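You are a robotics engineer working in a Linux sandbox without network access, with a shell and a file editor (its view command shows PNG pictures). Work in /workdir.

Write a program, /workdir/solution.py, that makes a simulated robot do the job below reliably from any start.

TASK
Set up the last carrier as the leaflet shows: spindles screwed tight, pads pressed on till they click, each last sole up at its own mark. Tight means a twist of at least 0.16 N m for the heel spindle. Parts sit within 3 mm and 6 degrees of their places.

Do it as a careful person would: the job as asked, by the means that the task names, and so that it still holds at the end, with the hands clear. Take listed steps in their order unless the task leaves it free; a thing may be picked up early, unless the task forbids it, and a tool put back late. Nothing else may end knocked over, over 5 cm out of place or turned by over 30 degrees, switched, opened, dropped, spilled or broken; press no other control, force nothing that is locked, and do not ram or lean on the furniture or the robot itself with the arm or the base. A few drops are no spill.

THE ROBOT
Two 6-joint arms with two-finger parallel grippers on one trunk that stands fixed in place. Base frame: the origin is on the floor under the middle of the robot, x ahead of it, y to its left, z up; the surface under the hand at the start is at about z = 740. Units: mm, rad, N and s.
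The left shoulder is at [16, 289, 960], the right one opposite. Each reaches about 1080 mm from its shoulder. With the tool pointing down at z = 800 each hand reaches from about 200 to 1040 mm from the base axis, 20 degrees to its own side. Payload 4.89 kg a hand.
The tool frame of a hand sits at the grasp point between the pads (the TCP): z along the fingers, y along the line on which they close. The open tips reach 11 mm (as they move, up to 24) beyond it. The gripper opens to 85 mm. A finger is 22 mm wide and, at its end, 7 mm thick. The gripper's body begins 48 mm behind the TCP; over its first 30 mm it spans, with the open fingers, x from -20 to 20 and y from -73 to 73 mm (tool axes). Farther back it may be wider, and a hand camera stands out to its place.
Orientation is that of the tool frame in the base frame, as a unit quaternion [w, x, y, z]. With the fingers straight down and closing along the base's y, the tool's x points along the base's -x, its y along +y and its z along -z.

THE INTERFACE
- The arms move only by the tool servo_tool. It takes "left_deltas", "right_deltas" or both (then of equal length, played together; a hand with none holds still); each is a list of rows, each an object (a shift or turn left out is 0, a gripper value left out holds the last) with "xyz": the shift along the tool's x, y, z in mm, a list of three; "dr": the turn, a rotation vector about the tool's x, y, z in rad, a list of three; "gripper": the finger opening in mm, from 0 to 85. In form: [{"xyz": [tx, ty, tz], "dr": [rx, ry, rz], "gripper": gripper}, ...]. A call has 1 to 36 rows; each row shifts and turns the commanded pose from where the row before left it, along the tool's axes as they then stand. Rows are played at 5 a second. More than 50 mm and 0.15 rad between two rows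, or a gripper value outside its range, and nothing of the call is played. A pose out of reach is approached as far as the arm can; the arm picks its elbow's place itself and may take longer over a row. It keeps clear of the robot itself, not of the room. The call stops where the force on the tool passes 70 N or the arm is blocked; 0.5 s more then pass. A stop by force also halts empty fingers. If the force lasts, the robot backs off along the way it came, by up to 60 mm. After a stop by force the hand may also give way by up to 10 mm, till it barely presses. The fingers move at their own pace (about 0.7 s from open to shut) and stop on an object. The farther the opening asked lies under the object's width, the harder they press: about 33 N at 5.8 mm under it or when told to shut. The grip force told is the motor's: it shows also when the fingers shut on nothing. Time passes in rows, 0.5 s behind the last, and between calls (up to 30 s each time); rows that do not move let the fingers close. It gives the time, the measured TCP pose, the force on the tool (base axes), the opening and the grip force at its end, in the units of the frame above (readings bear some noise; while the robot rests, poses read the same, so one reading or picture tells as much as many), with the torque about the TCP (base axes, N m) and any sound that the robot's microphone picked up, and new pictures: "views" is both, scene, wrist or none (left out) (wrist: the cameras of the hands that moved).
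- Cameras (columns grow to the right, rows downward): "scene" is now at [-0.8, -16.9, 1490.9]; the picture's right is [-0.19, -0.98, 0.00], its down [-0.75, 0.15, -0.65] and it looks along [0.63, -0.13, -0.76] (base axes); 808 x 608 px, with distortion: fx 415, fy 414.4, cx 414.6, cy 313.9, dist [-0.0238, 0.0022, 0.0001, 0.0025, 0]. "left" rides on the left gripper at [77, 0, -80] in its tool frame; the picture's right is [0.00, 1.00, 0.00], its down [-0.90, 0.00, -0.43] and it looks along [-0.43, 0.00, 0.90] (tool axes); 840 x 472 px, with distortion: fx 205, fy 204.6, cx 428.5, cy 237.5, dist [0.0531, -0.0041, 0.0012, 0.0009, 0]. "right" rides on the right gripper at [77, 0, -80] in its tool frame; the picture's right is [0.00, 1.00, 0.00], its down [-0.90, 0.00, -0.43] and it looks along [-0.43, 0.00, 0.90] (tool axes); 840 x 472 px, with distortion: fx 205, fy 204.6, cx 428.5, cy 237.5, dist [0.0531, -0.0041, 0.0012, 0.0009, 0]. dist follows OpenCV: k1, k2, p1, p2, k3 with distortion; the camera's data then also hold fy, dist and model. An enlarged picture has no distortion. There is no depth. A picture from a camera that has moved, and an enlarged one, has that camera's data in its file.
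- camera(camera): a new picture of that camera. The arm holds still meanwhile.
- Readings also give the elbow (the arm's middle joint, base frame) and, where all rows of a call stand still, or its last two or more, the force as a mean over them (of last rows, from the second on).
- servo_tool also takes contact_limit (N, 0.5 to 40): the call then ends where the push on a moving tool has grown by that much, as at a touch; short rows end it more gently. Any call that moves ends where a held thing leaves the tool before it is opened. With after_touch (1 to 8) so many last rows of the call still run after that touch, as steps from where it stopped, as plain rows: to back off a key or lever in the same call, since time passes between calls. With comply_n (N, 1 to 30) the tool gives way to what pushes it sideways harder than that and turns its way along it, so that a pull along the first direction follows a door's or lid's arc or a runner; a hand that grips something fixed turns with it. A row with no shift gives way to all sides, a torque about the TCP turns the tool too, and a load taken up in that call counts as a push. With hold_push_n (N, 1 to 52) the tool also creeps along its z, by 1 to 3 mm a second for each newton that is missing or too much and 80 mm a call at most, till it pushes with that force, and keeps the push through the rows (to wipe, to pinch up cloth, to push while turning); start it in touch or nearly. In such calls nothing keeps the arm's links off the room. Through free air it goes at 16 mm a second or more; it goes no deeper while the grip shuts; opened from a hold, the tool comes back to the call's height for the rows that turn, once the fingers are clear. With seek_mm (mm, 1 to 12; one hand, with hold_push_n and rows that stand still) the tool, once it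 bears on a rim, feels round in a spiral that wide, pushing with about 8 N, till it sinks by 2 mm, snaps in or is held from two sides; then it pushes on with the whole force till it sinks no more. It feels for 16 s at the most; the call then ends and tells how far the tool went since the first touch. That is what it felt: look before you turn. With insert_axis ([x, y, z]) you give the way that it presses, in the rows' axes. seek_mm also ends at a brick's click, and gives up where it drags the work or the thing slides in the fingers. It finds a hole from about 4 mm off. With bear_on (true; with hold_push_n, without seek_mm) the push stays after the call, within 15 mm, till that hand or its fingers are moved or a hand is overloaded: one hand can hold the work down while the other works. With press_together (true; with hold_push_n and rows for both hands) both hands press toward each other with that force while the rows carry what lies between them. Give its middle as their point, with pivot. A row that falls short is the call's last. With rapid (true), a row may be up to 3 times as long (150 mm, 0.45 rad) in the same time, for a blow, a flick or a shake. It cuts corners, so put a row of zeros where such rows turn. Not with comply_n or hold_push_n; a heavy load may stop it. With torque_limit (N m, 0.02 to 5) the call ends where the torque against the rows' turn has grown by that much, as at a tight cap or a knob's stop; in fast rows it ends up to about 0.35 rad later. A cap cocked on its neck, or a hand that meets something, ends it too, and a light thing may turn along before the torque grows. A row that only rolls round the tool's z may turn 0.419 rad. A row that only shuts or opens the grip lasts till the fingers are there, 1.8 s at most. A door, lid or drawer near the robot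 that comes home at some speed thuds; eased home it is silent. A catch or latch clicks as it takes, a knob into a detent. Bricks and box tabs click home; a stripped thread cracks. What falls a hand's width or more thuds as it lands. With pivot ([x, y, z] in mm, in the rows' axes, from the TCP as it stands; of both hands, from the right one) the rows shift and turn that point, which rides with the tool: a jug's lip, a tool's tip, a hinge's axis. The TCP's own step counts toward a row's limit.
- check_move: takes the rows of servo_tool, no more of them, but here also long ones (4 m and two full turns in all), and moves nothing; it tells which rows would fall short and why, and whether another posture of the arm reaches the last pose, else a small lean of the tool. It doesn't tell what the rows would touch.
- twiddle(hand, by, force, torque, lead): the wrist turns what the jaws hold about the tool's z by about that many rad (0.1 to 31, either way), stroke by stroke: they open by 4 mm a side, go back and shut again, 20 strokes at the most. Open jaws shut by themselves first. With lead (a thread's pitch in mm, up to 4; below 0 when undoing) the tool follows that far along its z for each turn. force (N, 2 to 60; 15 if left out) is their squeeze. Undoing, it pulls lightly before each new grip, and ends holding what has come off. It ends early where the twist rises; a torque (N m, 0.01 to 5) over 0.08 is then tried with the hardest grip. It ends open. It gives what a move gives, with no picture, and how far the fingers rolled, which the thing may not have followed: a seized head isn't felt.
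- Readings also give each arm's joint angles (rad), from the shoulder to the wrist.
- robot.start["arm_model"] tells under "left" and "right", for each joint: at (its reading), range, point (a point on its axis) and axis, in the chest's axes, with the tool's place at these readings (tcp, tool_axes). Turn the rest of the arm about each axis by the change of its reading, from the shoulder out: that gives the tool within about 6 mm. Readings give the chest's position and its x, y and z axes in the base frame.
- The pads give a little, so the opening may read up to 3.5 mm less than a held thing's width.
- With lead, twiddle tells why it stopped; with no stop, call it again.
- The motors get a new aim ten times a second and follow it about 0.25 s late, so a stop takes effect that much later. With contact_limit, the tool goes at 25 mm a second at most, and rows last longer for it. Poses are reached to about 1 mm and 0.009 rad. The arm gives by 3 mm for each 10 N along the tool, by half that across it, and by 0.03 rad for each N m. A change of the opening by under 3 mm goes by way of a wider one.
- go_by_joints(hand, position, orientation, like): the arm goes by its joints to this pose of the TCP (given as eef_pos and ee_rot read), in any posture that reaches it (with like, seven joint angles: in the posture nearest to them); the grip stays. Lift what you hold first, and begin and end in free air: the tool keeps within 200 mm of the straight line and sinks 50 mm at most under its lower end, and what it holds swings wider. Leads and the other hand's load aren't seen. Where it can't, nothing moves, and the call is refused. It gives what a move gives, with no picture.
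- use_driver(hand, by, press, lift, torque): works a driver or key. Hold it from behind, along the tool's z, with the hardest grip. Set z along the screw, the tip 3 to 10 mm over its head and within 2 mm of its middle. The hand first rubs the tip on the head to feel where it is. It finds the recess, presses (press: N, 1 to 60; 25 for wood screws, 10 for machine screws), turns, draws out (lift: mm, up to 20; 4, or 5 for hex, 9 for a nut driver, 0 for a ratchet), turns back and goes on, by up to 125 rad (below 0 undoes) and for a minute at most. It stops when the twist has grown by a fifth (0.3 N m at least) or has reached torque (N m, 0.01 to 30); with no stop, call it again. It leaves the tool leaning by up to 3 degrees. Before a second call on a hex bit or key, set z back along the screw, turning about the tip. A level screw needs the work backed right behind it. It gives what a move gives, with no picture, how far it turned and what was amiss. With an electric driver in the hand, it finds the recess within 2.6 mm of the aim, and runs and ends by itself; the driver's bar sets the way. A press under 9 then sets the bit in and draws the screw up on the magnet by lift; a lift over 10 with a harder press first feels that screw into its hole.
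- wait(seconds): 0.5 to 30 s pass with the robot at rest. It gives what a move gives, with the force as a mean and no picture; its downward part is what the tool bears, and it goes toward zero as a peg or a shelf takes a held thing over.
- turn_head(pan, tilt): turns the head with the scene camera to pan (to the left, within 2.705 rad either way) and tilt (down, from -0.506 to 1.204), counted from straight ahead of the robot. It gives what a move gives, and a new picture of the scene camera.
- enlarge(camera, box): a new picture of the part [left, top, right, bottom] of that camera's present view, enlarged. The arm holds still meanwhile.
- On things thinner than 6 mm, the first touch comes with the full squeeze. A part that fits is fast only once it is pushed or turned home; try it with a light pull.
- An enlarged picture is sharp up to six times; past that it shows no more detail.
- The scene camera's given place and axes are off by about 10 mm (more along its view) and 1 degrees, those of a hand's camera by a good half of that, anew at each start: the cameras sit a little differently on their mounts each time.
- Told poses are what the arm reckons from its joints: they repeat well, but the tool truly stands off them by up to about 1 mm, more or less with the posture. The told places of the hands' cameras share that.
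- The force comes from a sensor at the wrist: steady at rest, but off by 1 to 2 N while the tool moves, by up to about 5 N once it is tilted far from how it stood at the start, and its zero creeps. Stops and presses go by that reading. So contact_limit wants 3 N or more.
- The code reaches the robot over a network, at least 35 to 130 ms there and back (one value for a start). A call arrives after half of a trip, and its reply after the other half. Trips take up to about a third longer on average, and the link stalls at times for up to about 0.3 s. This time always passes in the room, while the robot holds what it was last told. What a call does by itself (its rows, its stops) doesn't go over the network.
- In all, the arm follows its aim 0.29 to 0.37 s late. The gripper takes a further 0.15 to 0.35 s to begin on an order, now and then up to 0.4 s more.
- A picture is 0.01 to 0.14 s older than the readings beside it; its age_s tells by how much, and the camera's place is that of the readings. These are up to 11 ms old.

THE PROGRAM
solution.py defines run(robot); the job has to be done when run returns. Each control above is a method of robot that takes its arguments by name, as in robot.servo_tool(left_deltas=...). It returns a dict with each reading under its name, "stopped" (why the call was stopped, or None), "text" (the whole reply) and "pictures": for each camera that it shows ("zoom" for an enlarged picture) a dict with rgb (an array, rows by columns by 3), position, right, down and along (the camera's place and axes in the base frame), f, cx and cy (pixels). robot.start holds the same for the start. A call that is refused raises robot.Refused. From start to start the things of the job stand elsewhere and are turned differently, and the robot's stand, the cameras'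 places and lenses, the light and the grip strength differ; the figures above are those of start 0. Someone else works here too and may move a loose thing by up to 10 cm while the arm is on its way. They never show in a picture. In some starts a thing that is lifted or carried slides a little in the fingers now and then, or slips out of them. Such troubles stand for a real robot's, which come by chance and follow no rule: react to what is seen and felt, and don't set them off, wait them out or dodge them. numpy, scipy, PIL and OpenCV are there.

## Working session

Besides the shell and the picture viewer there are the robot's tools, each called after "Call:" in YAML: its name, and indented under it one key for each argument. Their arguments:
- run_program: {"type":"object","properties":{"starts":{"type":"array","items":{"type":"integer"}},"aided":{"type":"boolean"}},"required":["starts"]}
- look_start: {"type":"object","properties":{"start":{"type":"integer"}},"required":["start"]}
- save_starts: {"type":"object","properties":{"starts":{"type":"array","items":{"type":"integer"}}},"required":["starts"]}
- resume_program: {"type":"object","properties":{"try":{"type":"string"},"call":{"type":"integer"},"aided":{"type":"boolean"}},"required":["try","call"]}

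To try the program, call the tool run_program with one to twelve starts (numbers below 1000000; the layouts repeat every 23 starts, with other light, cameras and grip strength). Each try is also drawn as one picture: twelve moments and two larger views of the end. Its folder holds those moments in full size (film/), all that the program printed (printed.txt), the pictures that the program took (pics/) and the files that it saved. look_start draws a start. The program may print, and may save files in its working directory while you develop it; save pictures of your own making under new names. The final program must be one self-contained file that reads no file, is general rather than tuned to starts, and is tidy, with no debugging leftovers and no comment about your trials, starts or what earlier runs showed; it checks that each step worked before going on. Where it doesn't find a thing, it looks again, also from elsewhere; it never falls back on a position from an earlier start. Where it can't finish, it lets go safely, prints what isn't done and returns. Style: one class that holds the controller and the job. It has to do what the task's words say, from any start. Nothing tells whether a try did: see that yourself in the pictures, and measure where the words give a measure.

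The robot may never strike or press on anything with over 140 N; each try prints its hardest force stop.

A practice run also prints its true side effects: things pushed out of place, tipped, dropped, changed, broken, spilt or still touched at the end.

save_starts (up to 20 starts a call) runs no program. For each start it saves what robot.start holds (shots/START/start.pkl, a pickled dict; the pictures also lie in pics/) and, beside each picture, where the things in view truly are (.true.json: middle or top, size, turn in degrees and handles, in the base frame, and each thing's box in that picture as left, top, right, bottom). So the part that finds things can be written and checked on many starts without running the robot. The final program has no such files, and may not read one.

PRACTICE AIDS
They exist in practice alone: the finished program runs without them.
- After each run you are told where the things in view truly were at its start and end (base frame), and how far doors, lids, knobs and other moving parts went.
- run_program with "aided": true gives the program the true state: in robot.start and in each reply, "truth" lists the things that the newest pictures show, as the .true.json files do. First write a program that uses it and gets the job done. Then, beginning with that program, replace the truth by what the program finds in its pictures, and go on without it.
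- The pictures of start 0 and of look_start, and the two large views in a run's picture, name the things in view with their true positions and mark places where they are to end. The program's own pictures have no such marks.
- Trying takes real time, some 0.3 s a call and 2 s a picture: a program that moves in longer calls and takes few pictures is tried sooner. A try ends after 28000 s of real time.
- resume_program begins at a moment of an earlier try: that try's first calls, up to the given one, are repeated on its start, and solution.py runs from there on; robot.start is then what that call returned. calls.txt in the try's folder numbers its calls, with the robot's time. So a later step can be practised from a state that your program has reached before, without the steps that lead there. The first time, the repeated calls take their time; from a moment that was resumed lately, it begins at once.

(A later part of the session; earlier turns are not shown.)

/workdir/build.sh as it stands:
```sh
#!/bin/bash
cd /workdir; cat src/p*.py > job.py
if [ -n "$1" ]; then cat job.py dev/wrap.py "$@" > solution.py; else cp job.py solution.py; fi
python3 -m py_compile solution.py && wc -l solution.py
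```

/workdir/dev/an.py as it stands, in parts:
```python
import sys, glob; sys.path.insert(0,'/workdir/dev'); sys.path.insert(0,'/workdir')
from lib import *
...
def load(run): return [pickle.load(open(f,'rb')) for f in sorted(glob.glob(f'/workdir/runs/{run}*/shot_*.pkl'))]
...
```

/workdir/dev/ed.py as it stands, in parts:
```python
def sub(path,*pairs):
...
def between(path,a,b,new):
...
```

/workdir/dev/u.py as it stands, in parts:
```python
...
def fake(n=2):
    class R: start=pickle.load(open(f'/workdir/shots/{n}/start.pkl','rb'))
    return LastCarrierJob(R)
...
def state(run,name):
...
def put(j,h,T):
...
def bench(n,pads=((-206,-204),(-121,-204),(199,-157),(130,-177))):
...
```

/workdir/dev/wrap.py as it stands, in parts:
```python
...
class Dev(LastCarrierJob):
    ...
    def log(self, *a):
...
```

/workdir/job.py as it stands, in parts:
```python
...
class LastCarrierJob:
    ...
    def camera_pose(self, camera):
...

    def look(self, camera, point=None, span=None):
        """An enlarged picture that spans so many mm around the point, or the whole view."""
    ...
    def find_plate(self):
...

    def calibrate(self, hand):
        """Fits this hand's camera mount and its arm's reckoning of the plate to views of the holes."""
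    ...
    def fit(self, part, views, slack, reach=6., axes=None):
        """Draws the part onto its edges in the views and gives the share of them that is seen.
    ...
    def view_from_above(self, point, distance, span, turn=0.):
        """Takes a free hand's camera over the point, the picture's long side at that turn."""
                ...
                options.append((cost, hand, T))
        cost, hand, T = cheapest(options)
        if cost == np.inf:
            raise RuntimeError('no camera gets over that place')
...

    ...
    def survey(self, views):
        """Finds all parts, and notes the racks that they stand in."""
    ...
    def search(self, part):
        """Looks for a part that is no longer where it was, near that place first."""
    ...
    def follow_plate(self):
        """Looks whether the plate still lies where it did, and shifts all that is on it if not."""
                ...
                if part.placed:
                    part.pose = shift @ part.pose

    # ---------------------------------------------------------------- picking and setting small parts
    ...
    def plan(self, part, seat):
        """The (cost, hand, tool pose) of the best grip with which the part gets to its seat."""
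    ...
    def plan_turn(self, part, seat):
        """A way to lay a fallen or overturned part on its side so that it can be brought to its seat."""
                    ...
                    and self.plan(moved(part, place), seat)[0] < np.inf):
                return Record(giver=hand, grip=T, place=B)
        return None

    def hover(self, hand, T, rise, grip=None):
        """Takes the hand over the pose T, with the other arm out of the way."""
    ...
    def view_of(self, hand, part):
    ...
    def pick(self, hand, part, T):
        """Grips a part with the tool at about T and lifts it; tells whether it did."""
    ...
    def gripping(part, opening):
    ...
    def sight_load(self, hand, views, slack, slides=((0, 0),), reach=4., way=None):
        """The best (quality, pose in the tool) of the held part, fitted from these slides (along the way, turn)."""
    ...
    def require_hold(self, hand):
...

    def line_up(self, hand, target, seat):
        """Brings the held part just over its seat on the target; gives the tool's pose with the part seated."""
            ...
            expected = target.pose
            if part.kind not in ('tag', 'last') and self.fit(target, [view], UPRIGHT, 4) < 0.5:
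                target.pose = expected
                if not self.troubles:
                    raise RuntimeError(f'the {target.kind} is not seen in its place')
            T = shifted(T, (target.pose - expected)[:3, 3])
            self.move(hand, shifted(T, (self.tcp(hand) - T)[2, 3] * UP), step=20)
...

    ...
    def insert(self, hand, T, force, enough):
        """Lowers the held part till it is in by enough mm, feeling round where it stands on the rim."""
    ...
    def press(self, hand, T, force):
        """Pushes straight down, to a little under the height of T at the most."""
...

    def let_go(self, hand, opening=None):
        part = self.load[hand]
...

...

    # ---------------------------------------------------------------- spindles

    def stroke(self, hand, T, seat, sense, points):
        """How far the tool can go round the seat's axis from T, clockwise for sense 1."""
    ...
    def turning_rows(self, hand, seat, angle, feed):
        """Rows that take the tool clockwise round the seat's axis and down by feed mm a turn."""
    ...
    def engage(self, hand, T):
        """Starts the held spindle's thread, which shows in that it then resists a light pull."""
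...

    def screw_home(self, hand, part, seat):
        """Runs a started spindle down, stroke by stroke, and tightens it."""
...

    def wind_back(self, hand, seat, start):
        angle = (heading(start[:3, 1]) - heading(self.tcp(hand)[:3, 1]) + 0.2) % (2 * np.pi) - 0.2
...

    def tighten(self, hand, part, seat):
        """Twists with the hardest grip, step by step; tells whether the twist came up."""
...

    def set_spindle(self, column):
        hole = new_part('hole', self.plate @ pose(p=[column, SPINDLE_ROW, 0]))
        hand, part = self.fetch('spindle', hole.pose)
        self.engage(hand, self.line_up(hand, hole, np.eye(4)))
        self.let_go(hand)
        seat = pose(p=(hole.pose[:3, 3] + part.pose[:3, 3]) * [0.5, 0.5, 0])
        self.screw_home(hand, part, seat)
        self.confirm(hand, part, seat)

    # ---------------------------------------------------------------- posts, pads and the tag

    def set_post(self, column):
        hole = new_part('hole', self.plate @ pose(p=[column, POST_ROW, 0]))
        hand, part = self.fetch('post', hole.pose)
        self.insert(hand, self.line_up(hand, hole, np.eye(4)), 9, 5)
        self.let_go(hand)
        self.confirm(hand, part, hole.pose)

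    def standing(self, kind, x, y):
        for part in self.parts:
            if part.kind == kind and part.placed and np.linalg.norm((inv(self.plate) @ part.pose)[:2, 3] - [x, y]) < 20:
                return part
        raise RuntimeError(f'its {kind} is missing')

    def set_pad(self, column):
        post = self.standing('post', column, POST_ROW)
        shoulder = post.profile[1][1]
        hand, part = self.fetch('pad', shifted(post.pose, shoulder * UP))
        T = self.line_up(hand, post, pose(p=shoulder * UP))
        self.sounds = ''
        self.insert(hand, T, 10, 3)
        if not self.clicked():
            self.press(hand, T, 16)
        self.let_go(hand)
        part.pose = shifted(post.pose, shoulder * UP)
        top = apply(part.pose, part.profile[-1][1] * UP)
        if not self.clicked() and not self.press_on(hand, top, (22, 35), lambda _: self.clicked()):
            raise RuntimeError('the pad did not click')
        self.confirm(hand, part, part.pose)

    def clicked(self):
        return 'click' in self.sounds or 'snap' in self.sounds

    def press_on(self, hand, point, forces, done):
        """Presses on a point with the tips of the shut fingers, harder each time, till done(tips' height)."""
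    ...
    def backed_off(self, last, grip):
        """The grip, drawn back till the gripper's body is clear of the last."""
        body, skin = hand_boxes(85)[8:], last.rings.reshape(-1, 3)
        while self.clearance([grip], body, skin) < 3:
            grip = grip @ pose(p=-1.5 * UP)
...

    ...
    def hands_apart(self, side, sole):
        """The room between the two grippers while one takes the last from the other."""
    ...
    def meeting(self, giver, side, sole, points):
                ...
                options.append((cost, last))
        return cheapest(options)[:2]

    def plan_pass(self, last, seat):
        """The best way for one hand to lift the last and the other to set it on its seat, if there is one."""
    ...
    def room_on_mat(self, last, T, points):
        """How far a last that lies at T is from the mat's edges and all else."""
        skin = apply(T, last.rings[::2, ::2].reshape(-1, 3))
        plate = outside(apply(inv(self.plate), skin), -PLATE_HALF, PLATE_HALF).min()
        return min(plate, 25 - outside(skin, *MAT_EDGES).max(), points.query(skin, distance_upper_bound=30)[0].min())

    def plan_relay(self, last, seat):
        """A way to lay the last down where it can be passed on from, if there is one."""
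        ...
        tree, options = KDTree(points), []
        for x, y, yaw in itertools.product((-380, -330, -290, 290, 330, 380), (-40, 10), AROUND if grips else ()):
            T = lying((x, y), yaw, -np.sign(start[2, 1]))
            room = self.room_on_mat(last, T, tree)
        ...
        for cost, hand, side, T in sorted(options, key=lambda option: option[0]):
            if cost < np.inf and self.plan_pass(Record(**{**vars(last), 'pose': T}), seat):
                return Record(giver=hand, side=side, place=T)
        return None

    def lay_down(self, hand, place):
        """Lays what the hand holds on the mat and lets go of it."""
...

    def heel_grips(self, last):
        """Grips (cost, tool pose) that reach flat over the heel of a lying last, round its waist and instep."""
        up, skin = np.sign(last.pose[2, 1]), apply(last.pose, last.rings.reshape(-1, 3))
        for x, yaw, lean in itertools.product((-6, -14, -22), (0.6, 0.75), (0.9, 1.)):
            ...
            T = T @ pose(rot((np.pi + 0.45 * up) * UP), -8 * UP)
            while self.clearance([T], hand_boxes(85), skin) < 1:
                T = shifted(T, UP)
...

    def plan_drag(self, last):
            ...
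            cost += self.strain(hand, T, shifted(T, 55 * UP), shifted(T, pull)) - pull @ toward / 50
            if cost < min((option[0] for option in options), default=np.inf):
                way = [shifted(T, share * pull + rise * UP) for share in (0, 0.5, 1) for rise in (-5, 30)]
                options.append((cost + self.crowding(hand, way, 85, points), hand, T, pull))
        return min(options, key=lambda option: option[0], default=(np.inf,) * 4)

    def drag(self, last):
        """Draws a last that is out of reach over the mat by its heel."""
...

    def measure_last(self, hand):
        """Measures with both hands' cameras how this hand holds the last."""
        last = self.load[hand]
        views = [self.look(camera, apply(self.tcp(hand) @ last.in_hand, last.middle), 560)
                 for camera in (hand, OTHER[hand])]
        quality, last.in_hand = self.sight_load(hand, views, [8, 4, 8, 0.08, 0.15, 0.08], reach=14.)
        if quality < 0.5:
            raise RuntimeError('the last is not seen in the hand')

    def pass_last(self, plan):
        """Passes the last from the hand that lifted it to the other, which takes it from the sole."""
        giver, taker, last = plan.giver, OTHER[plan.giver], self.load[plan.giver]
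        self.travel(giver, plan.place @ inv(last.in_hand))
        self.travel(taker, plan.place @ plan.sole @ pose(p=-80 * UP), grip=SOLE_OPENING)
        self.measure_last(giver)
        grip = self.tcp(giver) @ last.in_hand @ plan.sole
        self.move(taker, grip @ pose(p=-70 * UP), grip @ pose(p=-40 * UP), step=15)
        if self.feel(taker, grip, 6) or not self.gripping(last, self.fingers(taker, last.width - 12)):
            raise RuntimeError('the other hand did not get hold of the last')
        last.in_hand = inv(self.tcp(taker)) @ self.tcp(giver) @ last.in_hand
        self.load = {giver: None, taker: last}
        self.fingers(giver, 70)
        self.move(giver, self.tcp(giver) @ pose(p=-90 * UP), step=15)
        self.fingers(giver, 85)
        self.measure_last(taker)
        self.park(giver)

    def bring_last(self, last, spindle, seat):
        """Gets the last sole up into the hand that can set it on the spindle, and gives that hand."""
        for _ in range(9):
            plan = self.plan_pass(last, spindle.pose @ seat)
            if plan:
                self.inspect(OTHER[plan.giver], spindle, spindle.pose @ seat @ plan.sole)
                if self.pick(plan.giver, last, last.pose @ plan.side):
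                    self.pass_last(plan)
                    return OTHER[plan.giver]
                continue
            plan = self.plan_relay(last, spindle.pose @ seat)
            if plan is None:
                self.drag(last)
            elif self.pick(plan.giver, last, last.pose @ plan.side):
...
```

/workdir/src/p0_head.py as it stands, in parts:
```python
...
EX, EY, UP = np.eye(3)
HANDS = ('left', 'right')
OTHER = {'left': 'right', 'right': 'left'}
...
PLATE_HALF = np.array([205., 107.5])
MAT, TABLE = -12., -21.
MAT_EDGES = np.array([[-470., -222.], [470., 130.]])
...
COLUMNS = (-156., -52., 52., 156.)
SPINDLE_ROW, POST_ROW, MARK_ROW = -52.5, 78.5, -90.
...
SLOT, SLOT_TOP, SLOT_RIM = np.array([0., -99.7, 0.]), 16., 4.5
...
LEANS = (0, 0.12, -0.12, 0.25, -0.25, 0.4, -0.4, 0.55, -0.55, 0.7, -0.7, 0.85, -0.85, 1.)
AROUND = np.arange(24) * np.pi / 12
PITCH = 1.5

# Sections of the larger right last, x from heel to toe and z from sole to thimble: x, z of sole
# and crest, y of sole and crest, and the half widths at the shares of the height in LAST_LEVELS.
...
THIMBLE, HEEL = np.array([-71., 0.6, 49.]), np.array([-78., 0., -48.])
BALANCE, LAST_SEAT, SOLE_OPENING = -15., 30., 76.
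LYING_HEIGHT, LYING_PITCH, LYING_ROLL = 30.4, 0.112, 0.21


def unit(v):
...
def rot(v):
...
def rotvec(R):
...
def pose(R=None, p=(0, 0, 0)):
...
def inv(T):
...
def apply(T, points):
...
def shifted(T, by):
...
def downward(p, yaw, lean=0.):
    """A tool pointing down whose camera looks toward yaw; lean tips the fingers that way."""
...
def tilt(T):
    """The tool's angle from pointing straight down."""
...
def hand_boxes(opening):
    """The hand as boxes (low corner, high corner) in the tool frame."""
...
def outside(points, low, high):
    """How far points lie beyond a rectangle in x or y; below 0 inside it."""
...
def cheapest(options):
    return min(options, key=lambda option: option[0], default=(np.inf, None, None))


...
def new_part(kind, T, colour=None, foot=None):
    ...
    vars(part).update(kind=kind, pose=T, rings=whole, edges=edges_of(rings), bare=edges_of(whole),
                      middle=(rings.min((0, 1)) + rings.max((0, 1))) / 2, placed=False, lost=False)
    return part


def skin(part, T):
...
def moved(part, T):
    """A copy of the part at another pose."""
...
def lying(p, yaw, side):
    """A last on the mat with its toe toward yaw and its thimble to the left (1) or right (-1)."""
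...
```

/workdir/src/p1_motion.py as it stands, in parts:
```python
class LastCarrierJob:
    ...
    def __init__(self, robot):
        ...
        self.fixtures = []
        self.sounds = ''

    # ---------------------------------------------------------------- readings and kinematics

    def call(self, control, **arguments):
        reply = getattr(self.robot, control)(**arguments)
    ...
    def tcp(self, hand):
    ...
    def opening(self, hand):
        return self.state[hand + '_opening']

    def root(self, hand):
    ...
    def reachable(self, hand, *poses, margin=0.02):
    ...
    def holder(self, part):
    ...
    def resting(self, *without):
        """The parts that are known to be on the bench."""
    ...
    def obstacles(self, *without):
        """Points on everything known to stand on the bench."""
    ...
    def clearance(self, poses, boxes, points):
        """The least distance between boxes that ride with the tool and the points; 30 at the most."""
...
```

```bash
cd /workdir && cp -r src /tmp/src_mid019 && cd dev && cat > /tmp/edit1.py <<'EOF'
import sys; sys.path.insert(0,'/workdir/dev')
from ed import *
sub('p0_head.py',
 ("PITCH = 1.5\n", "PITCH = 1.5\nUPRIGHT = (3, 3, 0.01, 0.001, 0.001, 0.001)\n"),
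 ("BALANCE, LAST_SEAT, SOLE_OPENING = -15., 30., 76.", "BALANCE, LAST_SEAT, SOLE_OPENING, ASKEW = -15., 30., 76., 0.022"),
 ("default=(np.inf, None, None))", "default=(np.inf, None, None, None))"),
 ("placed=False, lost=False)", "placed=False, lost=False, source=None)"))
sub('p1_motion.py', ("        self.sounds = ''\n\n", "        self.sounds = ''\n        self.troubles = []\n        self.mishaps = (RuntimeError, ValueError, robot.Refused)\n\n"))
sub('p4_survey.py', ("cost, hand, T = cheapest(options)\n", "cost, hand, T = cheapest(options)[:3]\n"),
 ("                    part.pose = shift @ part.pose\n", "                    part.pose, part.seat, part.grip = shift @ part.pose, shift @ part.seat, shift @ part.grip\n"))
between('p5_parts.py', "    def let_go(self", "    # ---------------------------------------------------------------- spindles", '''    def let_go(self, hand, T, placed=True):
        """Opens the fingers on a part that is now at T, and gives the part."""
        part, self.load[hand] = self.load[hand], None
        vars(part).update(pose=T, seat=T, placed=placed, hand=hand, grip=self.tcp(hand))
        self.fingers(hand, SOLE_OPENING if placed and part.kind == 'last' else part.opening)
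        return part

    def lay_down(self, hand, place):
        """Lays what the hand holds on the bench and lets go of it."""
        T = place @ inv(self.load[hand].in_hand)
        self.hover(hand, T, 50)
        self.move(hand, shifted(T, 50 * UP), shifted(T, 35 * UP), step=15)
        self.require_hold(hand)
        self.feel(hand, shifted(T, -12 * UP), 5, step=3)
        self.let_go(hand, place, placed=False)
        self.rise(hand, 60)

    def seen_at(self, part, T, view):
        """Whether the view shows a part that was set near T; its pose then is the one seen."""
        part.pose, last = T, part.kind == 'last'
        anchor = part.thimble if last else np.zeros(3)
        slack = [2, 2, 3, 0.03, 0.02, 0.15] if last else [2, 2, 0.05, 0.001, 0.001, 0.01]
        quality = self.fit(part, [view], slack, 12 if last else 3, pose(p=apply(T, anchor)))
        if quality > 0.55 and np.linalg.norm(apply(part.pose - T, anchor)) < (6 if last else 3):
            return True
        part.pose = T
        return False

    def confirm(self, part):
        """Backs away from a part that was set, and looks whether it sits on its seat."""
        hand = part.hand
        self.rise(hand, max(0, part.grip[2, 3] + 65 - self.tcp(hand)[2, 3]))
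        if part.kind == 'tag':
            spot = part.seat[:3, 3] + 130 * UP
            views = (downward(spot, side * np.pi / 2, lean) for lean in LEANS for side in (1, -1))
            self.travel(hand, min(views, key=lambda T: tilt(T) + self.strain(hand, T)))
        if not self.seen_at(part, part.seat, self.view_of(hand, part)):
            raise RuntimeError(f'the {part.kind} is not seen on its seat')

    def fetch(self, kind, seat):
        """Gets a free part of that kind into a hand that can set it on the seat, a stray one first."""
        for _ in range(8):
            for hand, part in self.load.items():
                if part is not None:
                    return hand, part
            free = [part for part in self.resting() if part.kind == kind and not part.placed]
            cost, hand, T, part = cheapest((cost + 3 * (part.source is None), hand, T, part)
                                           for part in free for cost, hand, T in [self.plan(part, seat)])
            if cost < np.inf:
                self.pick(hand, part, T)
                continue
            way = next(filter(None, (self.plan_turn(part, seat) for part in free)), None)
            if way is None:
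                break
            if self.pick(way.giver, way.part, way.grip):
                self.lay_down(way.giver, way.place @ way.part.in_hand)
        raise RuntimeError(f'no {kind} can be brought there')

''')
sub('p5_parts.py', ("return Record(giver=hand, grip=T, place=B)", "return Record(part=part, giver=hand, grip=T, place=B)"))
between('p5_parts.py', "    def screw_home(self", "    def wind_back(", '''    def screw_home(self, spindle):
        """Runs a started spindle down, stroke by stroke, and tightens it."""
        hand, seat, points, (height, ahead) = spindle.hand, spindle.seat, self.obstacles(spindle), spindle.pinch
        options = []
        for lean, yaw in itertools.product(LEANS[:7], AROUND):
            T = downward(seat[:3, 3] + (spindle.pose[2, 3] + height) * UP, yaw, lean) @ pose(p=-ahead * UP)
            if self.reachable(hand, T, shifted(T, 10 * UP), margin=0.04) and cheapest(options)[0] > -5.5:
                options.append((abs(lean) - self.stroke(hand, T, seat, 1, points), T))
        cost, start = cheapest(options)[:2]
        if cost > -1:
            raise RuntimeError('no room to turn the spindle')
        angle = self.stroke(hand, start, seat, 1, points)
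        if max(tilt(start), tilt(self.tcp(hand))) > 0.03:
            self.rise(hand, 25)
            self.travel(hand, shifted(start, 10 * UP))
        else:
            self.wind_back(hand, seat, start)
        self.move(hand, start, step=5)
        for _ in range(int(55 / angle) + 1):
            if not self.gripping(spindle, self.fingers(hand, spindle.width - 3.5) - 1.5):
                raise RuntimeError('the spindle is not between the fingers')
            tight = self.servo(hand, self.turning_rows(hand, seat, angle, PITCH), torque_limit=0.1)['stopped']
            sunk = min((start - self.tcp(hand))[2, 3], spindle.pose[2, 3] + 1)
            start, spindle.pose = shifted(start, -sunk * UP), shifted(spindle.pose, -sunk * UP)
            self.fingers(hand, spindle.width + 9)
            self.wind_back(hand, seat, start)
            self.move(hand, start, step=5)
            if spindle.pose[2, 3] < (4 if tight else 0.5) and self.tighten(hand, spindle, seat):
                return self.confirm(spindle)
        raise RuntimeError('the spindle does not get tight')

''')
between('p5_parts.py', "    def set_spindle(self", "    def clicked(self", '''    def set_spindle(self, column):
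        hole = new_part('hole', self.plate @ pose(p=[column, SPINDLE_ROW, 0]))
        hand, spindle = self.fetch('spindle', hole.pose)
        self.engage(hand, self.line_up(hand, hole, np.eye(4)))
        held = self.tcp(hand) @ spindle.in_hand
        self.let_go(hand, pose(p=(hole.pose + held)[:3, 3] * [0.5, 0.5, 0]))
        spindle.pose = shifted(spindle.seat, (spindle.depth - 1) * UP)
        return spindle

    # ---------------------------------------------------------------- posts, pads and the tag

    def set_post(self, column):
        hole = new_part('hole', self.plate @ pose(p=[column, POST_ROW, 0]))
        hand, _ = self.fetch('post', hole.pose)
        self.insert(hand, self.line_up(hand, hole, np.eye(4)), 9, 5)
        return self.let_go(hand, hole.pose)

    def placed_at(self, kind, x, y):
        for part in self.parts:
            if part.kind == kind and part.placed and np.linalg.norm((inv(self.plate) @ part.pose)[:2, 3] - [x, y]) < 20:
                return part
        raise RuntimeError(f'its {kind} is missing')

    def set_pad(self, column):
        post = self.placed_at('post', column, POST_ROW)
        shoulder = pose(p=post.profile[1][1] * UP)
        hand, _ = self.fetch('pad', post.pose @ shoulder)
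        T = self.line_up(hand, post, shoulder)
        self.sounds = ''
        self.insert(hand, T, 10, 3)
        if not self.clicked():
            self.press(hand, T, 16)
        return self.let_go(hand, post.pose @ shoulder)

    def click_home(self, pad):
        """Presses on a pad that has not clicked yet."""
        top = apply(pad.seat, pad.profile[-1][1] * UP)
        if not self.clicked() and not self.press_on(pad.hand, top, (22, 35), lambda _: self.clicked()):
            raise RuntimeError('the pad did not click')
        self.confirm(pad)

''')
between('p5_parts.py', "        self.let_go(hand)\n        self.confirm(hand, part, shifted(slot", None, "        return self.let_go(hand, shifted(slot.pose, SLOT_TOP * UP))\n")

sub('p6_lasts.py',
 ("""        body, skin = hand_boxes(85)[8:], last.rings.reshape(-1, 3)
        while self.clearance([grip], body, skin) < 3:""", """        while self.clearance([grip], hand_boxes(85)[8:], last.rings.reshape(-1, 3)) < 3:"""),
 ("""        skin = apply(T, last.rings[::2, ::2].reshape(-1, 3))
        plate = outside(apply(inv(self.plate), skin), -PLATE_HALF, PLATE_HALF).min()
        return min(plate, 25 - outside(skin, *MAT_EDGES).max(), points.query(skin, distance_upper_bound=30)[0].min())""",
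  """        hull = skin(last, T)[::3]
        plate = outside(apply(inv(self.plate), hull), -PLATE_HALF, PLATE_HALF).min()
        return min(plate, 25 - outside(hull, *MAT_EDGES).max(), points.query(hull, distance_upper_bound=30)[0].min())"""),
 ("self.plan_pass(Record(**{**vars(last), 'pose': T}), seat)", "self.plan_pass(moved(last, T), seat)"),
 ("Record(giver=hand, side=side, place=T)", "Record(giver=hand, side=side, sole=None, place=T)"),
 ("up, skin = np.sign(last.pose[2, 1]), apply(last.pose, last.rings.reshape(-1, 3))", "up, hull = np.sign(last.pose[2, 1]), skin(last, last.pose)"),
 ("hand_boxes(85), skin) < 1", "hand_boxes(85), hull) < 1"),
 ("if cost < min((option[0] for option in options), default=np.inf):", "if cost < cheapest(options)[0]:"),
 ("return min(options, key=lambda option: option[0], default=(np.inf,) * 4)", "return cheapest(options)"),
 ("for x, y, yaw in itertools.product((-380, -330, -290, 290, 330, 380), (-40, 10), AROUND if grips else ()):\n            T = lying((x, y), yaw,", "for spot, yaw in itertools.product(LAST_SPOTS, AROUND if grips else ()):\n            T = lying(spot, yaw,"))
sub('p0_head.py', ("LYING_HEIGHT, LYING_PITCH, LYING_ROLL = 30.4, 0.112, 0.21\n", "LYING_HEIGHT, LYING_PITCH, LYING_ROLL = 30.4, 0.112, 0.21\nLAST_SPOTS = tuple(itertools.product((-380, -330, -290, 290, 330, 380), (-40, 10)))\n"))
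between('p6_lasts.py', "    def lay_down(self", "    def heel_grips(", "")
between('p6_lasts.py', "    def measure_last(self", None, '''    def measure_last(self, hand):
        """Measures with both hands' cameras how this hand holds the last."""
        last, tool = self.load[hand], self.tcp(hand)
        self.require_hold(hand)
        views = [self.look(camera, apply(tool @ last.in_hand, last.middle), 560) for camera in (hand, OTHER[hand])]
        for slides in ([(0, 0)], itertools.product((0, 12, 24), np.linspace(-0.9, 0.9, 13))):
            quality, in_hand = self.sight_load(hand, views, [8, 4, 8, 0.08, 0.15, 0.08], slides, 14., tool[:3, 2])
            if quality > 0.72:
                break
        if quality < 0.5:
            raise RuntimeError('the last is not seen in the hand')
        last.in_hand = in_hand

    def pass_last(self, last):
        """Passes the last from the hand that lifted it to the other, which takes it from the sole."""
        way = last.way
        giver, taker = way.giver, OTHER[way.giver]
        self.park(taker)
        self.travel(giver, way.place @ inv(last.in_hand))
        self.require_hold(giver)
        self.travel(taker, way.place @ way.sole @ pose(p=-80 * UP), grip=SOLE_OPENING)
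        self.measure_last(giver)
        if self.hands_apart(inv(last.in_hand), way.sole) < 0:
            raise RuntimeError('the last has slid too far to be passed on')
        grip = self.tcp(giver) @ last.in_hand @ way.sole
        self.move(taker, grip @ pose(p=-70 * UP), grip @ pose(p=-40 * UP), step=15)
        if self.feel(taker, grip, 6) or not self.gripping(last, self.fingers(taker, last.width - 12)):
            raise RuntimeError('the other hand did not get hold of the last')
        last.in_hand = inv(self.tcp(taker)) @ self.tcp(giver) @ last.in_hand
        self.load = {giver: None, taker: last}
        self.fingers(giver, 70)
        self.move(giver, self.tcp(giver) @ pose(p=-90 * UP), step=15)
        self.fingers(giver, 85)
        self.measure_last(taker)

    def bring_last(self, last, spindle, seat):
        """Gets the last sole up into the hand that can set it on the spindle, and gives that hand."""
        for _ in range(16):
            hand = self.holder(last)
            if hand is None:
                last.way = self.plan_pass(last, spindle.pose @ seat) or self.plan_relay(last, spindle.pose @ seat)
                if last.way is None:
                    self.drag(last)
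                    continue
                if last.way.sole is not None:
                    self.inspect(OTHER[last.way.giver], spindle, spindle.pose @ seat @ last.way.sole)
                self.pick(last.way.giver, last, last.pose @ last.way.side)
            elif hand != last.way.giver:
                self.park(OTHER[hand])
                return hand
            elif last.way.sole is None:
                self.lay_down(hand, last.way.place)
            else:
                self.pass_last(last)
        raise RuntimeError('the last cannot be brought within reach')

    def inspect(self, hand, part, T):
        """Fits a part on the plate in a view from over the tool pose T."""
        self.hover(hand, T, 50, 85)
        self.relocate(part, self.view_of(hand, part))

    def set_last(self):
        """Sets the last that is in hand, or else the nearest free one, on its spindle."""
        def remoteness(part):
            return self.holder(part) is None, min(np.linalg.norm(self.root(hand) - part.pose[:3, 3]) for hand in HANDS)

        last = min((part for part in self.parts if part.kind == 'last' and not part.placed), key=remoteness)
        spindle = self.placed_at('spindle', last.column, SPINDLE_ROW)
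        R = self.plate[:3, :3] @ np.array([EY, EX, -UP]).T
        seat = inv(pose(spindle.pose[:3, :3])) @ pose(R, LAST_SEAT * UP - R @ last.thimble)
        hand = self.bring_last(last, spindle, seat)
        T = self.line_up(hand, spindle, seat)
        self.insert(hand, T, 4, 9)
        self.press(hand, T, 15)
        return self.let_go(hand, spindle.pose @ seat)

    def seat_last(self, last):
        """Presses a last home on its spindle, and turns it straight where it sits askew."""
        hand = last.hand
        for _ in range(4):
            if not self.press_on(hand, apply(last.seat, HEEL), (12, 20, 32), lambda height: height < 2):
                raise RuntimeError('the last does not go down on its spindle')
            self.confirm(last)
            askew = rotvec(last.pose @ inv(last.seat))[2]
            if abs(askew) < ASKEW:
                return
            pin = pose(p=apply(last.seat, last.thimble))
            straight = last.seat @ inv(last.in_hand)
            grip = pin @ pose(rot(askew * UP)) @ inv(pin) @ straight
            self.move(hand, shifted(grip, 50 * UP), grip=SOLE_OPENING)
            self.feel(hand, grip, 6)
            self.fingers(hand, last.width - 8)
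            self.move(hand, straight, turn=0.03)
            self.fingers(hand, SOLE_OPENING)
        raise RuntimeError('the last stays askew')
''')
sub('p5_parts.py', ("""            if part.kind not in ('tag', 'last') and self.fit(target, [view], UPRIGHT, 4) < 0.5:
                target.pose = expected
                if not self.troubles:
                    raise RuntimeError(f'the {target.kind} is not seen in its place')
""", """            if part.kind not in ('tag', 'last'):
                self.relocate(target, view)
"""),
 ("    def line_up(self, hand, target, seat):", '''    def relocate(self, target, view):
        """Fits a hole or a part on the plate to the view; once the plate has been checked, it may stay unseen."""
        expected = target.pose
        if self.fit(target, [view], UPRIGHT, 4) < 0.5:
            target.pose = expected
            if not self.troubles:
                raise RuntimeError(f'the {target.kind} is not seen in its place')

    def line_up(self, hand, target, seat):'''))
open('/workdir/src/p7_job.py','w').write('''
    # ---------------------------------------------------------------- the job

    def put_back(self, hand):
        """Sets a part down where it was taken from; a last that is sole up, where there is room."""
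        part = self.load[hand]
        if part.kind != 'last' or hand == part.way.giver:
            return self.lay_down(hand, part.source)
        tree = KDTree(self.obstacles())
        places = (pose(rot(yaw * UP) @ rot((np.pi + roll) * EX), [*spot, MAT + THIMBLE[2]])
                  for spot, yaw, roll in itertools.product(LAST_SPOTS, AROUND[::2], (0.3, -0.3)))
        self.lay_down(hand, min(places, key=lambda T: self.strain(hand, T @ inv(part.in_hand))
                                - self.room_on_mat(part, T, tree)))
        part.lost = True

    def free_hands(self):
        """Notes what has slipped out of the fingers, and draws the hands back from the work and each other."""
        for hand in sorted(HANDS, key=lambda hand: self.load[hand] is not None):
            part, T = self.load[hand], self.tcp(hand)
            if part is not None and not self.gripping(part, self.fingers(hand, part.width - 12)):
                part.pose, part.lost, self.load[hand] = T @ part.in_hand, True, None
            if self.load[hand] is None and not self.parked(hand):
                self.fingers(hand, self.opening(hand) + 16)
            if T[2, 3] < 170 or self.load[hand] is None and self.load[OTHER[hand]] and not self.parked(hand):
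                away = UP if T[2, 3] < 170 else -T[:3, 2]
                self.servo(hand, self.rows((T, shifted(T, 80 * away)), 5, 1), contact_limit=15)

    def take_stock(self, part):
        """Sorts things out after a trouble; tells whether the part, if one was set, is still in its place."""
        self.free_hands()
        for hand in HANDS:
            if self.load[hand] and len(self.troubles) % 2 == 0:
                self.put_back(hand)
        self.follow_plate()
        if part is not None and part.placed:
            view = self.view_from_above(apply(part.pose, part.middle), 260, 400, len(self.troubles))
            part.lost = not self.seen_at(part, part.pose, view)
        for stray in self.parts:
            if stray.lost:
                self.search(stray)
        if part is not None and part.placed:
            self.hover(part.hand, part.grip, 60, 60)
        return part is not None and part.placed

    def attempt(self, bring, finish):
        """Brings a part to its seat and finishes it there, taking stock and going on after a trouble."""
        self.troubles, part = [], None
        while len(self.troubles) < 7:
            try:
                if not (self.troubles and self.take_stock(part)):
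                    part = bring()
                return finish(part)
            except self.mishaps as trouble:
                self.troubles.append(trouble)
        raise self.troubles[-1]

    def steps(self):
        """The leaflet's steps as (name, bring, finish)."""
        rows = (('heel spindle', self.set_spindle, self.screw_home), ('toe post', self.set_post, self.confirm),
                ('toe pad', self.set_pad, self.click_home))
        return ([(f'{name} {number}', partial(bring, column), finish)
                 for name, bring, finish in rows for number, column in enumerate(COLUMNS, 1)]
                + [('lot tag', self.set_tag, self.confirm)]
                + [(f'last {number}', self.set_last, self.seat_last) for number in range(1, 5)])

    def prepare(self):
        self.find_plate()
        self.survey(self.calibrate('left') + self.calibrate('right'))

    def withdraw(self):
        """Puts down what the hands still hold, and takes them away from the bench."""
        chores = [self.free_hands] + [partial(self.put_back, hand) for hand in HANDS if self.load[hand]]
        for chore in chores + [partial(self.park, hand) for hand in HANDS]:
            try:
                chore()
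            except self.mishaps as trouble:
                print(f'While withdrawing: {trouble}.')

    def work(self):
        steps = self.steps()
        try:
            self.prepare()
            while steps:
                self.attempt(*steps[0][1:])
                steps.pop(0)
            print('The carrier is set up.')
        except self.mishaps as trouble:
            print(f'Stopped because {trouble}. Not done: {", ".join(step[0] for step in steps)}.')
        self.withdraw()

''')
EOF
python3 /tmp/edit1.py && cd .. && ./build.sh && tail -5 job.py
```

```text
1849 solution.py
        self.withdraw()


def run(robot):
    LastCarrierJob(robot).work()
```

```bash
cd /workdir && ./lg 014_start2 0 140 'screw_home/fingers' | head -8; cat dev/t5.py dev/t9.py; python3 - <<'EOF'
import json,glob
import numpy as np
for n in range(12):
    T={}
    for f in glob.glob(f'/workdir/shots/{n}/pics/*.true.json'):
        d=json.load(open(f))
        for t in (d if isinstance(d,list) else d.get('things',d)):
            T[(t['name'],tuple(t['centre']))]=t
    if n==0: print(list(T.values())[0])
    pl=[t for t in T.values() if 'plate' in t['name']][0]
    print(n,pl.get('centre'),{k:v for k,v in pl.items() if 'turn' in k or 'yaw' in k},sum('pad' in t['name'] for t in T.values()))
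EOF
```

```text
77 screw_home/fingers l 2 [155.0 -52.7 40.3] F [1.2 -0.4 0.7] w 27.7 9.7
79 screw_home/fingers l 2 [154.9 -53.1 38.8] F [0.6 -0.3 0.4] w 37.1 0.0
82 screw_home/fingers l 2 [155.2 -52.5 38.6] F [-0.6 -0.7 0.4] w 28.1 11.0
84 screw_home/fingers l 2 [156.0 -52.4 37.3] F [-0.2 -1.8 0.2] w 37.4 0.0
87 screw_home/fingers l 2 [155.2 -52.4 37.5] F [0.5 -0.5 0.5] w 27.7 9.1
89 screw_home/fingers l 2 [154.6 -52.5 36.4] F [0.6 -0.4 0.2] w 37.1 0.1
92 screw_home/fingers l 2 [154.7 -53.7 35.8] F [-0.7 -0.6 0.1] w 28.1 11.1
94 screw_home/fingers l 2 [155.0 -53.7 34.6] F [0.1 -0.4 -0.5] w 37.4 0.0
from t4 import *
s=pickle.load(open('/workdir/shots/2/start.pkl','rb')); am=s['arm_model']['left']; print([ (jn['range']) for jn in am['joints']] if 'joints' in am else am)
for n in (3,1,5,0):
    j=stocked(n); L={(p.colour[0]+p.foot):p for p in j.parts if p.kind=='last'}
    for k in ('bR','yR','yL'): L[k].pose=seat_of(L[k])
    last=L['bL']; root=j.root('left'); u=unit((root-last.pose[:3,3])*[1,1,0]); pts=j.obstacles(last)
    out=[]
    for hd in (82,100,124):
        for d in range(-40,150,10):
            last.pose=lying(np.array([-410,4.5,0])+d*u,np.radians(hd),-1)
            ok=[l for l,side in j.side_grips(last,(0,.2,.35,.5,.6,.7,.8)) if j.strain('left',last.pose@side,shifted(last.pose@side,55*UP))<np.inf]
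            if ok: out.append((hd,d,min(ok))); break
    print(n,root[:2],np.linalg.norm(root[:2]-[-410,4.5]).round(),out)
import json,glob
for n in range(12):
    t=[x for x in json.load(open(glob.glob(f'/workdir/shots/{n}/pics/*scene*.true.json')[0])) if True]
    t=t['things'] if isinstance(t,dict) else t
    print(n,[(x['centre'][:2],x['yaw']) for x in t if 'plate' in x['name']],end=' ')
from t4 import *
def dense(last):
    r=last.rings
    r=np.concatenate([np.linspace(a,b,3,endpoint=False) for a,b in zip(r,r[1:])])
    r=np.concatenate([np.linspace(r[:,i],r[:,(i+1)%r.shape[1]],3,endpoint=False,axis=1) for i in range(r.shape[1])],1)
    n=np.cross(np.gradient(r,axis=0),np.roll(r,-1,1)-np.roll(r,1,1)); n/=np.linalg.norm(n,axis=2,keepdims=True)
    n*=np.sign((n*(r-r.mean((0,1)))).sum()); return r.reshape(-1,3),n.reshape(-1,3)
def contacts(G,P,N):
    p=apply(inv(G),P); n=N@G[:3,:3]
    for w in np.arange(85,30,-1.):
        e=finger_reach(w); m=(np.abs(p[:,0])<11)&(p[:,2]<e)&(p[:,2]>e-38)
        if not m.any(): continue
        i=np.flatnonzero(m); a,b=i[p[i,1].argmax()],i[p[i,1].argmin()]
        if p[a,1]-p[b,1]>=w:
            d=unit(p[a]-p[b]); return w,P[a],P[b],np.degrees(np.arccos(n[a]@d)),np.degrees(np.arccos(-n[b]@d)),(p[a,1]+p[b,1])/2
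if __name__=='__main__':
  n=eval(sys.argv[1]); j=stocked(n); L={(p.colour[0]+p.foot):p for p in j.parts if p.kind=='last'}
  last=L['bL']; P,N=dense(last); skin=last.rings.reshape(-1,3); out=[]; B=hand_boxes(85)
  for x,z,yaw,lean,roll in itertools.product((-30,-22,-14,-6,2,10),(-20,-16,-12,-8),(0.15,0.3,0.45,0.6),(0.7,0.85,1.),(-0.3,-0.15,0,0.15,0.3)):
    T=downward(apply(last.pose,[x,0,z]),heading(last.pose[:3,0])+yaw,lean)@pose(rot((np.pi+roll)*UP),-8*UP)
    if j.joints('left',shifted(T,20*UP),-0.08) is None: continue
    for k in range(40):
        if j.clearance([inv(last.pose)@T],B,skin)>=2: break
        T=shifted(T,1.5*UP)
    q=j.joints('left',T,-0.08)
    if q is None: continue
    c=contacts(inv(last.pose)@T,P,N)
    if c: out.append((max(c[3],c[4]),x,z,yaw,lean,roll,k*1.5,q[2],c))
  out.sort(key=lambda o:o[0])
  for o in out[:25]: print(f'{o[0]:.0f}',o[1:7],f'elbow {o[7]:.2f} w {o[8][0]}',o[8][1].round(),o[8][2].round(),f'{o[8][3]:.0f} {o[8][4]:.0f} off {o[8][5]:.0f}')
{'name': 'carrier plate', 'centre': [760.0, -146.0, 763.0], 'size': [410.0, 215.0, 28.0], 'yaw': -134.0, 'tilt': 0, 'foot_top_z': [749.0, 777.0], 'box': [136, 179, 407, 381]}
0 [760.0, -146.0, 763.0] {'yaw': -134.0} 3
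1 [797.0, -33.0, 763.0] {'yaw': -135.0} 3
2 [690.0, -68.0, 763.0] {'yaw': -135.0} 3
3 [832.0, -68.0, 763.0] {'yaw': -135.0} 3
4 [765.0, -68.0, 763.0] {'yaw': -135.0} 3
5 [797.0, -104.0, 763.0] {'yaw': -135.0} 3
6 [761.0, -68.0, 763.0] {'yaw': -135.0} 3
7 [486.0, 490.0, 763.0] {'yaw': -90.0} 3
8 [690.0, -68.0, 763.0] {'yaw': -135.0} 3
9 [726.0, -104.0, 763.0] {'yaw': -135.0} 3
10 [832.0, -68.0, 763.0] {'yaw': -135.0} 3
11 [726.0, -104.0, 763.0] {'yaw': -135.0} 3
```

```bash
cd /workdir/dev && cat > dry.py <<'EOF'
from u import *
import time, traceback
def dry(j, verbose=False):
    """kinematic stand-in for the robot"""
    j.path=0
    def servo(hand,rows,**lim):
        T=j.tcp(hand)
        for r in rows:
            T=T@pose(rot(r.get('dr',[0,0,0])),r.get('xyz',[0,0,0])); j.path+=0.2
            if 'gripper' in r:
                g=r['gripper']; tip=apply(T,12*UP)
                for p in j.parts:
                    at=apply(p.pose,p.pinch[0]*UP) if p.kind!='last' else None
                    if any(j.load[h] is p for h in HANDS) and (j.load[hand] is p or p.kind=='last' and np.linalg.norm(j.tcp(OTHER[hand])[:3,3]-tip)<120) or not p.lost and not j.holder(p) and (np.linalg.norm(at-tip)<20 if at is not None else np.linalg.norm(skin(p,p.pose)-tip,axis=1).min()<25 and g>30): g=max(g,p.width)
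                j.state[hand+'_opening']=g
        put(j,hand,T); return {'stopped':None,hand+'_moment':[0,0,0]}
    j.servo=servo
    j.look=lambda cam,point=None,span=None: Record(pose=j.camera_pose(cam),camera=cam)
    j.fit=lambda *a,**k:0.95; j.has_colour=lambda *a:True; j.shows_hole=lambda *a:False; j.review=lambda v:None
    def engage(hand,T): put(j,hand,shifted(T,9*UP))
    j.engage=engage; j.tighten=lambda *a:True; j.clicked=lambda:True
    def search(p): p.lost=False; p.placed=False; j.view_from_above(p.pose[:3,3]*[1,1,0],330,600)
    j.search=search
    pick=j.pick
    def pk(hand,part,T):
        print(f'{hand[0]}{tilt(T):.1f}',end=''); return pick(hand,part,T)
    j.pick=pk
    lg=j.let_go
    def let_go(hand,T,placed=True):
        print(f'>{hand[0]}{tilt(j.tcp(hand)):.1f}',end=' '); return lg(hand,T,placed)
    j.let_go=let_go
    return j
def go(j,steps=None):
    for name,bring,finish in steps or j.steps():
        try: j.attempt(bring,finish)
        except Exception as e: print('\nFAIL',name,repr(e)); traceback.print_exc(limit=-3); break
        if j.troubles: print('\n TROUBLES',name,j.troubles)
if __name__=='__main__':
  for n in sys.argv[1:]:
    t=time.time(); j=dry(bench(eval(n))); print('stand',n,end=': '); go(j); j.withdraw(); print(f'| rows {j.path:.0f}s cpu {time.time()-t:.0f}s',flush=True)
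EOF
(python3 dry.py 0 1 2 7 > /tmp/dry_a.txt 2>&1 & python3 dry.py 3 5 9 > /tmp/dry_b.txt 2>&1; wait); cat /tmp/dry_a.txt /tmp/dry_b.txt
```

```text
Traceback (most recent call last):
  File "/workdir/dev/dry.py", line 40, in <module>
    t=time.time(); j=dry(bench(eval(n))); print('stand',n,end=': '); go(j); j.withdraw(); print(f'| rows {j.path:.0f}s cpu {time.time()-t:.0f}s',flush=True)
                         ~~~~~^^^^^^^^^
  File "/workdir/dev/u.py", line 42, in bench
    j=fake(); x,y,a=STANDS[n] if n in STANDS else n; j.frame={k:pose(rot(np.radians(a)*UP),[x,y,761]) for k in j.frame}; j.plate=np.eye(4); j.parts=[]
  File "/workdir/dev/u.py", line 8, in fake
    return LastCarrierJob(R)
  File "/workdir/job.py", line 332, in __init__
    self.mishaps = (RuntimeError, ValueError, robot.Refused)
                                              ^^^^^^^^^^^^^
AttributeError: type object 'R' has no attribute 'Refused'
Traceback (most recent call last):
  File "/workdir/dev/dry.py", line 40, in <module>
    t=time.time(); j=dry(bench(eval(n))); print('stand',n,end=': '); go(j); j.withdraw(); print(f'| rows {j.path:.0f}s cpu {time.time()-t:.0f}s',flush=True)
                         ~~~~~^^^^^^^^^
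  File "/workdir/dev/u.py", line 42, in bench
    j=fake(); x,y,a=STANDS[n] if n in STANDS else n; j.frame={k:pose(rot(np.radians(a)*UP),[x,y,761]) for k in j.frame}; j.plate=np.eye(4); j.parts=[]
  File "/workdir/dev/u.py", line 8, in fake
    return LastCarrierJob(R)
  File "/workdir/job.py", line 332, in __init__
    self.mishaps = (RuntimeError, ValueError, robot.Refused)
                                              ^^^^^^^^^^^^^
AttributeError: type object 'R' has no attribute 'Refused'
```

```bash
cd /workdir/dev && sed -i "s|    class R: start=pickle.load(open(f'/workdir/shots/{n}/start.pkl','rb'))|    class R: start=pickle.load(open(f'/workdir/shots/{n}/start.pkl','rb')); Refused=NotImplementedError|" u.py
export OMP_NUM_THREADS=1 OPENBLAS_NUM_THREADS=1; (python3 dry.py 0 1 2 7 > /tmp/dry_a.txt 2>&1 & python3 dry.py 3 5 9 > /tmp/dry_b.txt 2>&1; wait); cat /tmp/dry_a.txt /tmp/dry_b.txt
```

```text
stand 0: l0.0>l0.0 l0.0>l0.0 l0.0>l0.0 l0.0>l0.0 r0.1>r0.1 r0.0>r0.0 r0.0>r0.0 r0.2>r0.2 r0.1>r0.1 r0.0>r0.0 r0.0>r0.0 r0.0>r0.0 r0.0>r0.0 r0.4>l0.2 r0.4>l0.2 l0.4>l0.4 r0.4>l0.1 l0.7>l0.7 r0.4>l0.1 | rows 696s cpu 81s
stand 1: l0.0>l0.0 l0.0>l0.0 l0.0>l0.0 l0.1>l0.1 l0.4>l0.4 r0.0>r0.0 r0.0>r0.0 r0.0>r0.0 l0.4>l0.4 r0.1>r0.1 r0.0>r0.0 l0.1>l0.1 l0.0>l0.0 r0.4>l0.1 r0.4>l0.1 l0.4>l0.4 r0.4>l0.1 l0.4>l0.4 r0.4>l0.1 | rows 726s cpu 86s
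stand 2: l0.0>l0.0 l0.0>l0.0 l0.0>l0.0 l0.0>l0.0 l0.0>l0.0 l0.0>l0.0 l0.0>l0.0 l0.0>l0.0 l0.1>l0.1 l0.0>l0.0 l0.0>l0.0 l0.0>l0.0 l0.0>l0.0 r0.4>l0.1 r0.4>l0.1 l0.2>r0.1 l0.4>l0.4 r0.4>l0.1 | rows 683s cpu 79s
stand 7: l0.0>l0.0 l0.0>l0.0 l0.0>l0.0 l0.0>l0.0 l0.0>l0.0 l0.0>l0.0 l0.0>l0.0 r0.0>r0.0 l0.0>l0.0 l0.1>l0.1 l0.1>l0.1 r0.1>r0.1 l0.5>l0.6 l0.4>r0.1 r0.4>l0.1 l0.2>l0.2 r0.4>l0.1 l0.2>l0.2 r0.4>l0.1 | rows 746s cpu 81s
stand 3: l0.0>l0.0 l0.0>l0.0 l0.1>l0.1 l0.2>l0.2 l0.5>l0.5 r0.1>r0.1 r0.0>r0.0 r0.0>r0.0 r0.5>r0.5 r0.1>r0.1 r0.0>r0.0 r0.4>r0.4 r0.0>r0.0 r0.4>l0.1 r0.4>l0.1 l0.7>l0.7 r0.2>l0.1 l0.5>l0.5 r0.4>l0.1 | rows 724s cpu 89s
stand 5: l0.0>l0.0 l0.0>l0.0 l0.0>l0.0 l0.1>l0.1 r0.3>r0.2 r0.0>r0.0 r0.0>r0.0 r0.0>r0.0 r0.4>r0.4 r0.0>r0.0 r0.0>r0.0 r0.3>r0.2 r0.0>r0.0 r0.4>l0.1 r0.4>l0.1 l0.5>l0.5 r0.4>l0.1 l0.5>l0.5 r0.4>l0.1 | rows 709s cpu 79s
stand 9: l0.0>l0.0 l0.0>l0.0 l0.0>l0.0 l0.0>l0.0 r0.0>r0.0 r0.0>r0.0 r0.0>r0.0 l0.1>l0.1 r0.1>r0.1 r0.0>r0.0 r0.0>r0.0 r0.0>r0.0 r0.0>r0.0 r0.4>l0.1 r0.4>l0.1 l0.2>l0.2 r0.4>l0.1 l0.5>l0.5 r0.4>l0.1 | rows 708s cpu 77s
```

```bash
cd /workdir && df -h . | tail -1 && cat > dev/d5.py <<'EOF'
class Full(Dev):
    done = 0
    def prepare(self):
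        super().prepare(); self.save('0')
    def attempt(self, bring, finish):
        def guard(f):
            def g(*a):
                try: return f(*a)
                except Exception as e:
                    print(f'[step {self.done + 1} call {Dev.count}: {str(e)[:110]}]'); self.log('TROUBLE', traceback.format_exc()); raise
            return g
        self.take_stock = guard(partial(Dev.take_stock, self))
        try: super().attempt(guard(bring), guard(finish))
        finally: del self.take_stock
        self.done += 1; self.save(str(self.done))
    def search(self, part):
        self.log('SEARCH', part.kind, part.pose[:3, 3]); super().search(part); self.log('FOUND', part.pose[:3, 3], part.pose[:3, 2])
    def save(self, name):
        d = {k: v for k, v in vars(self).items() if k not in ('robot', 'state', 'mishaps', 'troubles', 'take_stock')}
        pickle.dump((Dev.count, d), open(f'state_{name}.pkl', 'wb')); self.log('SAVED', name, 'at call', Dev.count)
    def withdraw(self):
        try:
            if not any(self.load.values()):
                for x in (-104, 104): self.view_from_above(np.array([x, 0, 60.]), 300, 420)
        except Exception as e: print('final views', e)
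        super().withdraw()
def run(robot):
    j = Full(robot); t = time.time(); j.work(); print('clock', round(j.state['clock']), 'wall', round(time.time() - t))
EOF
./build.sh dev/d5.py
```

```text
/dev/vda        252G  2.8G   79G   4% /
1918 solution.py
```

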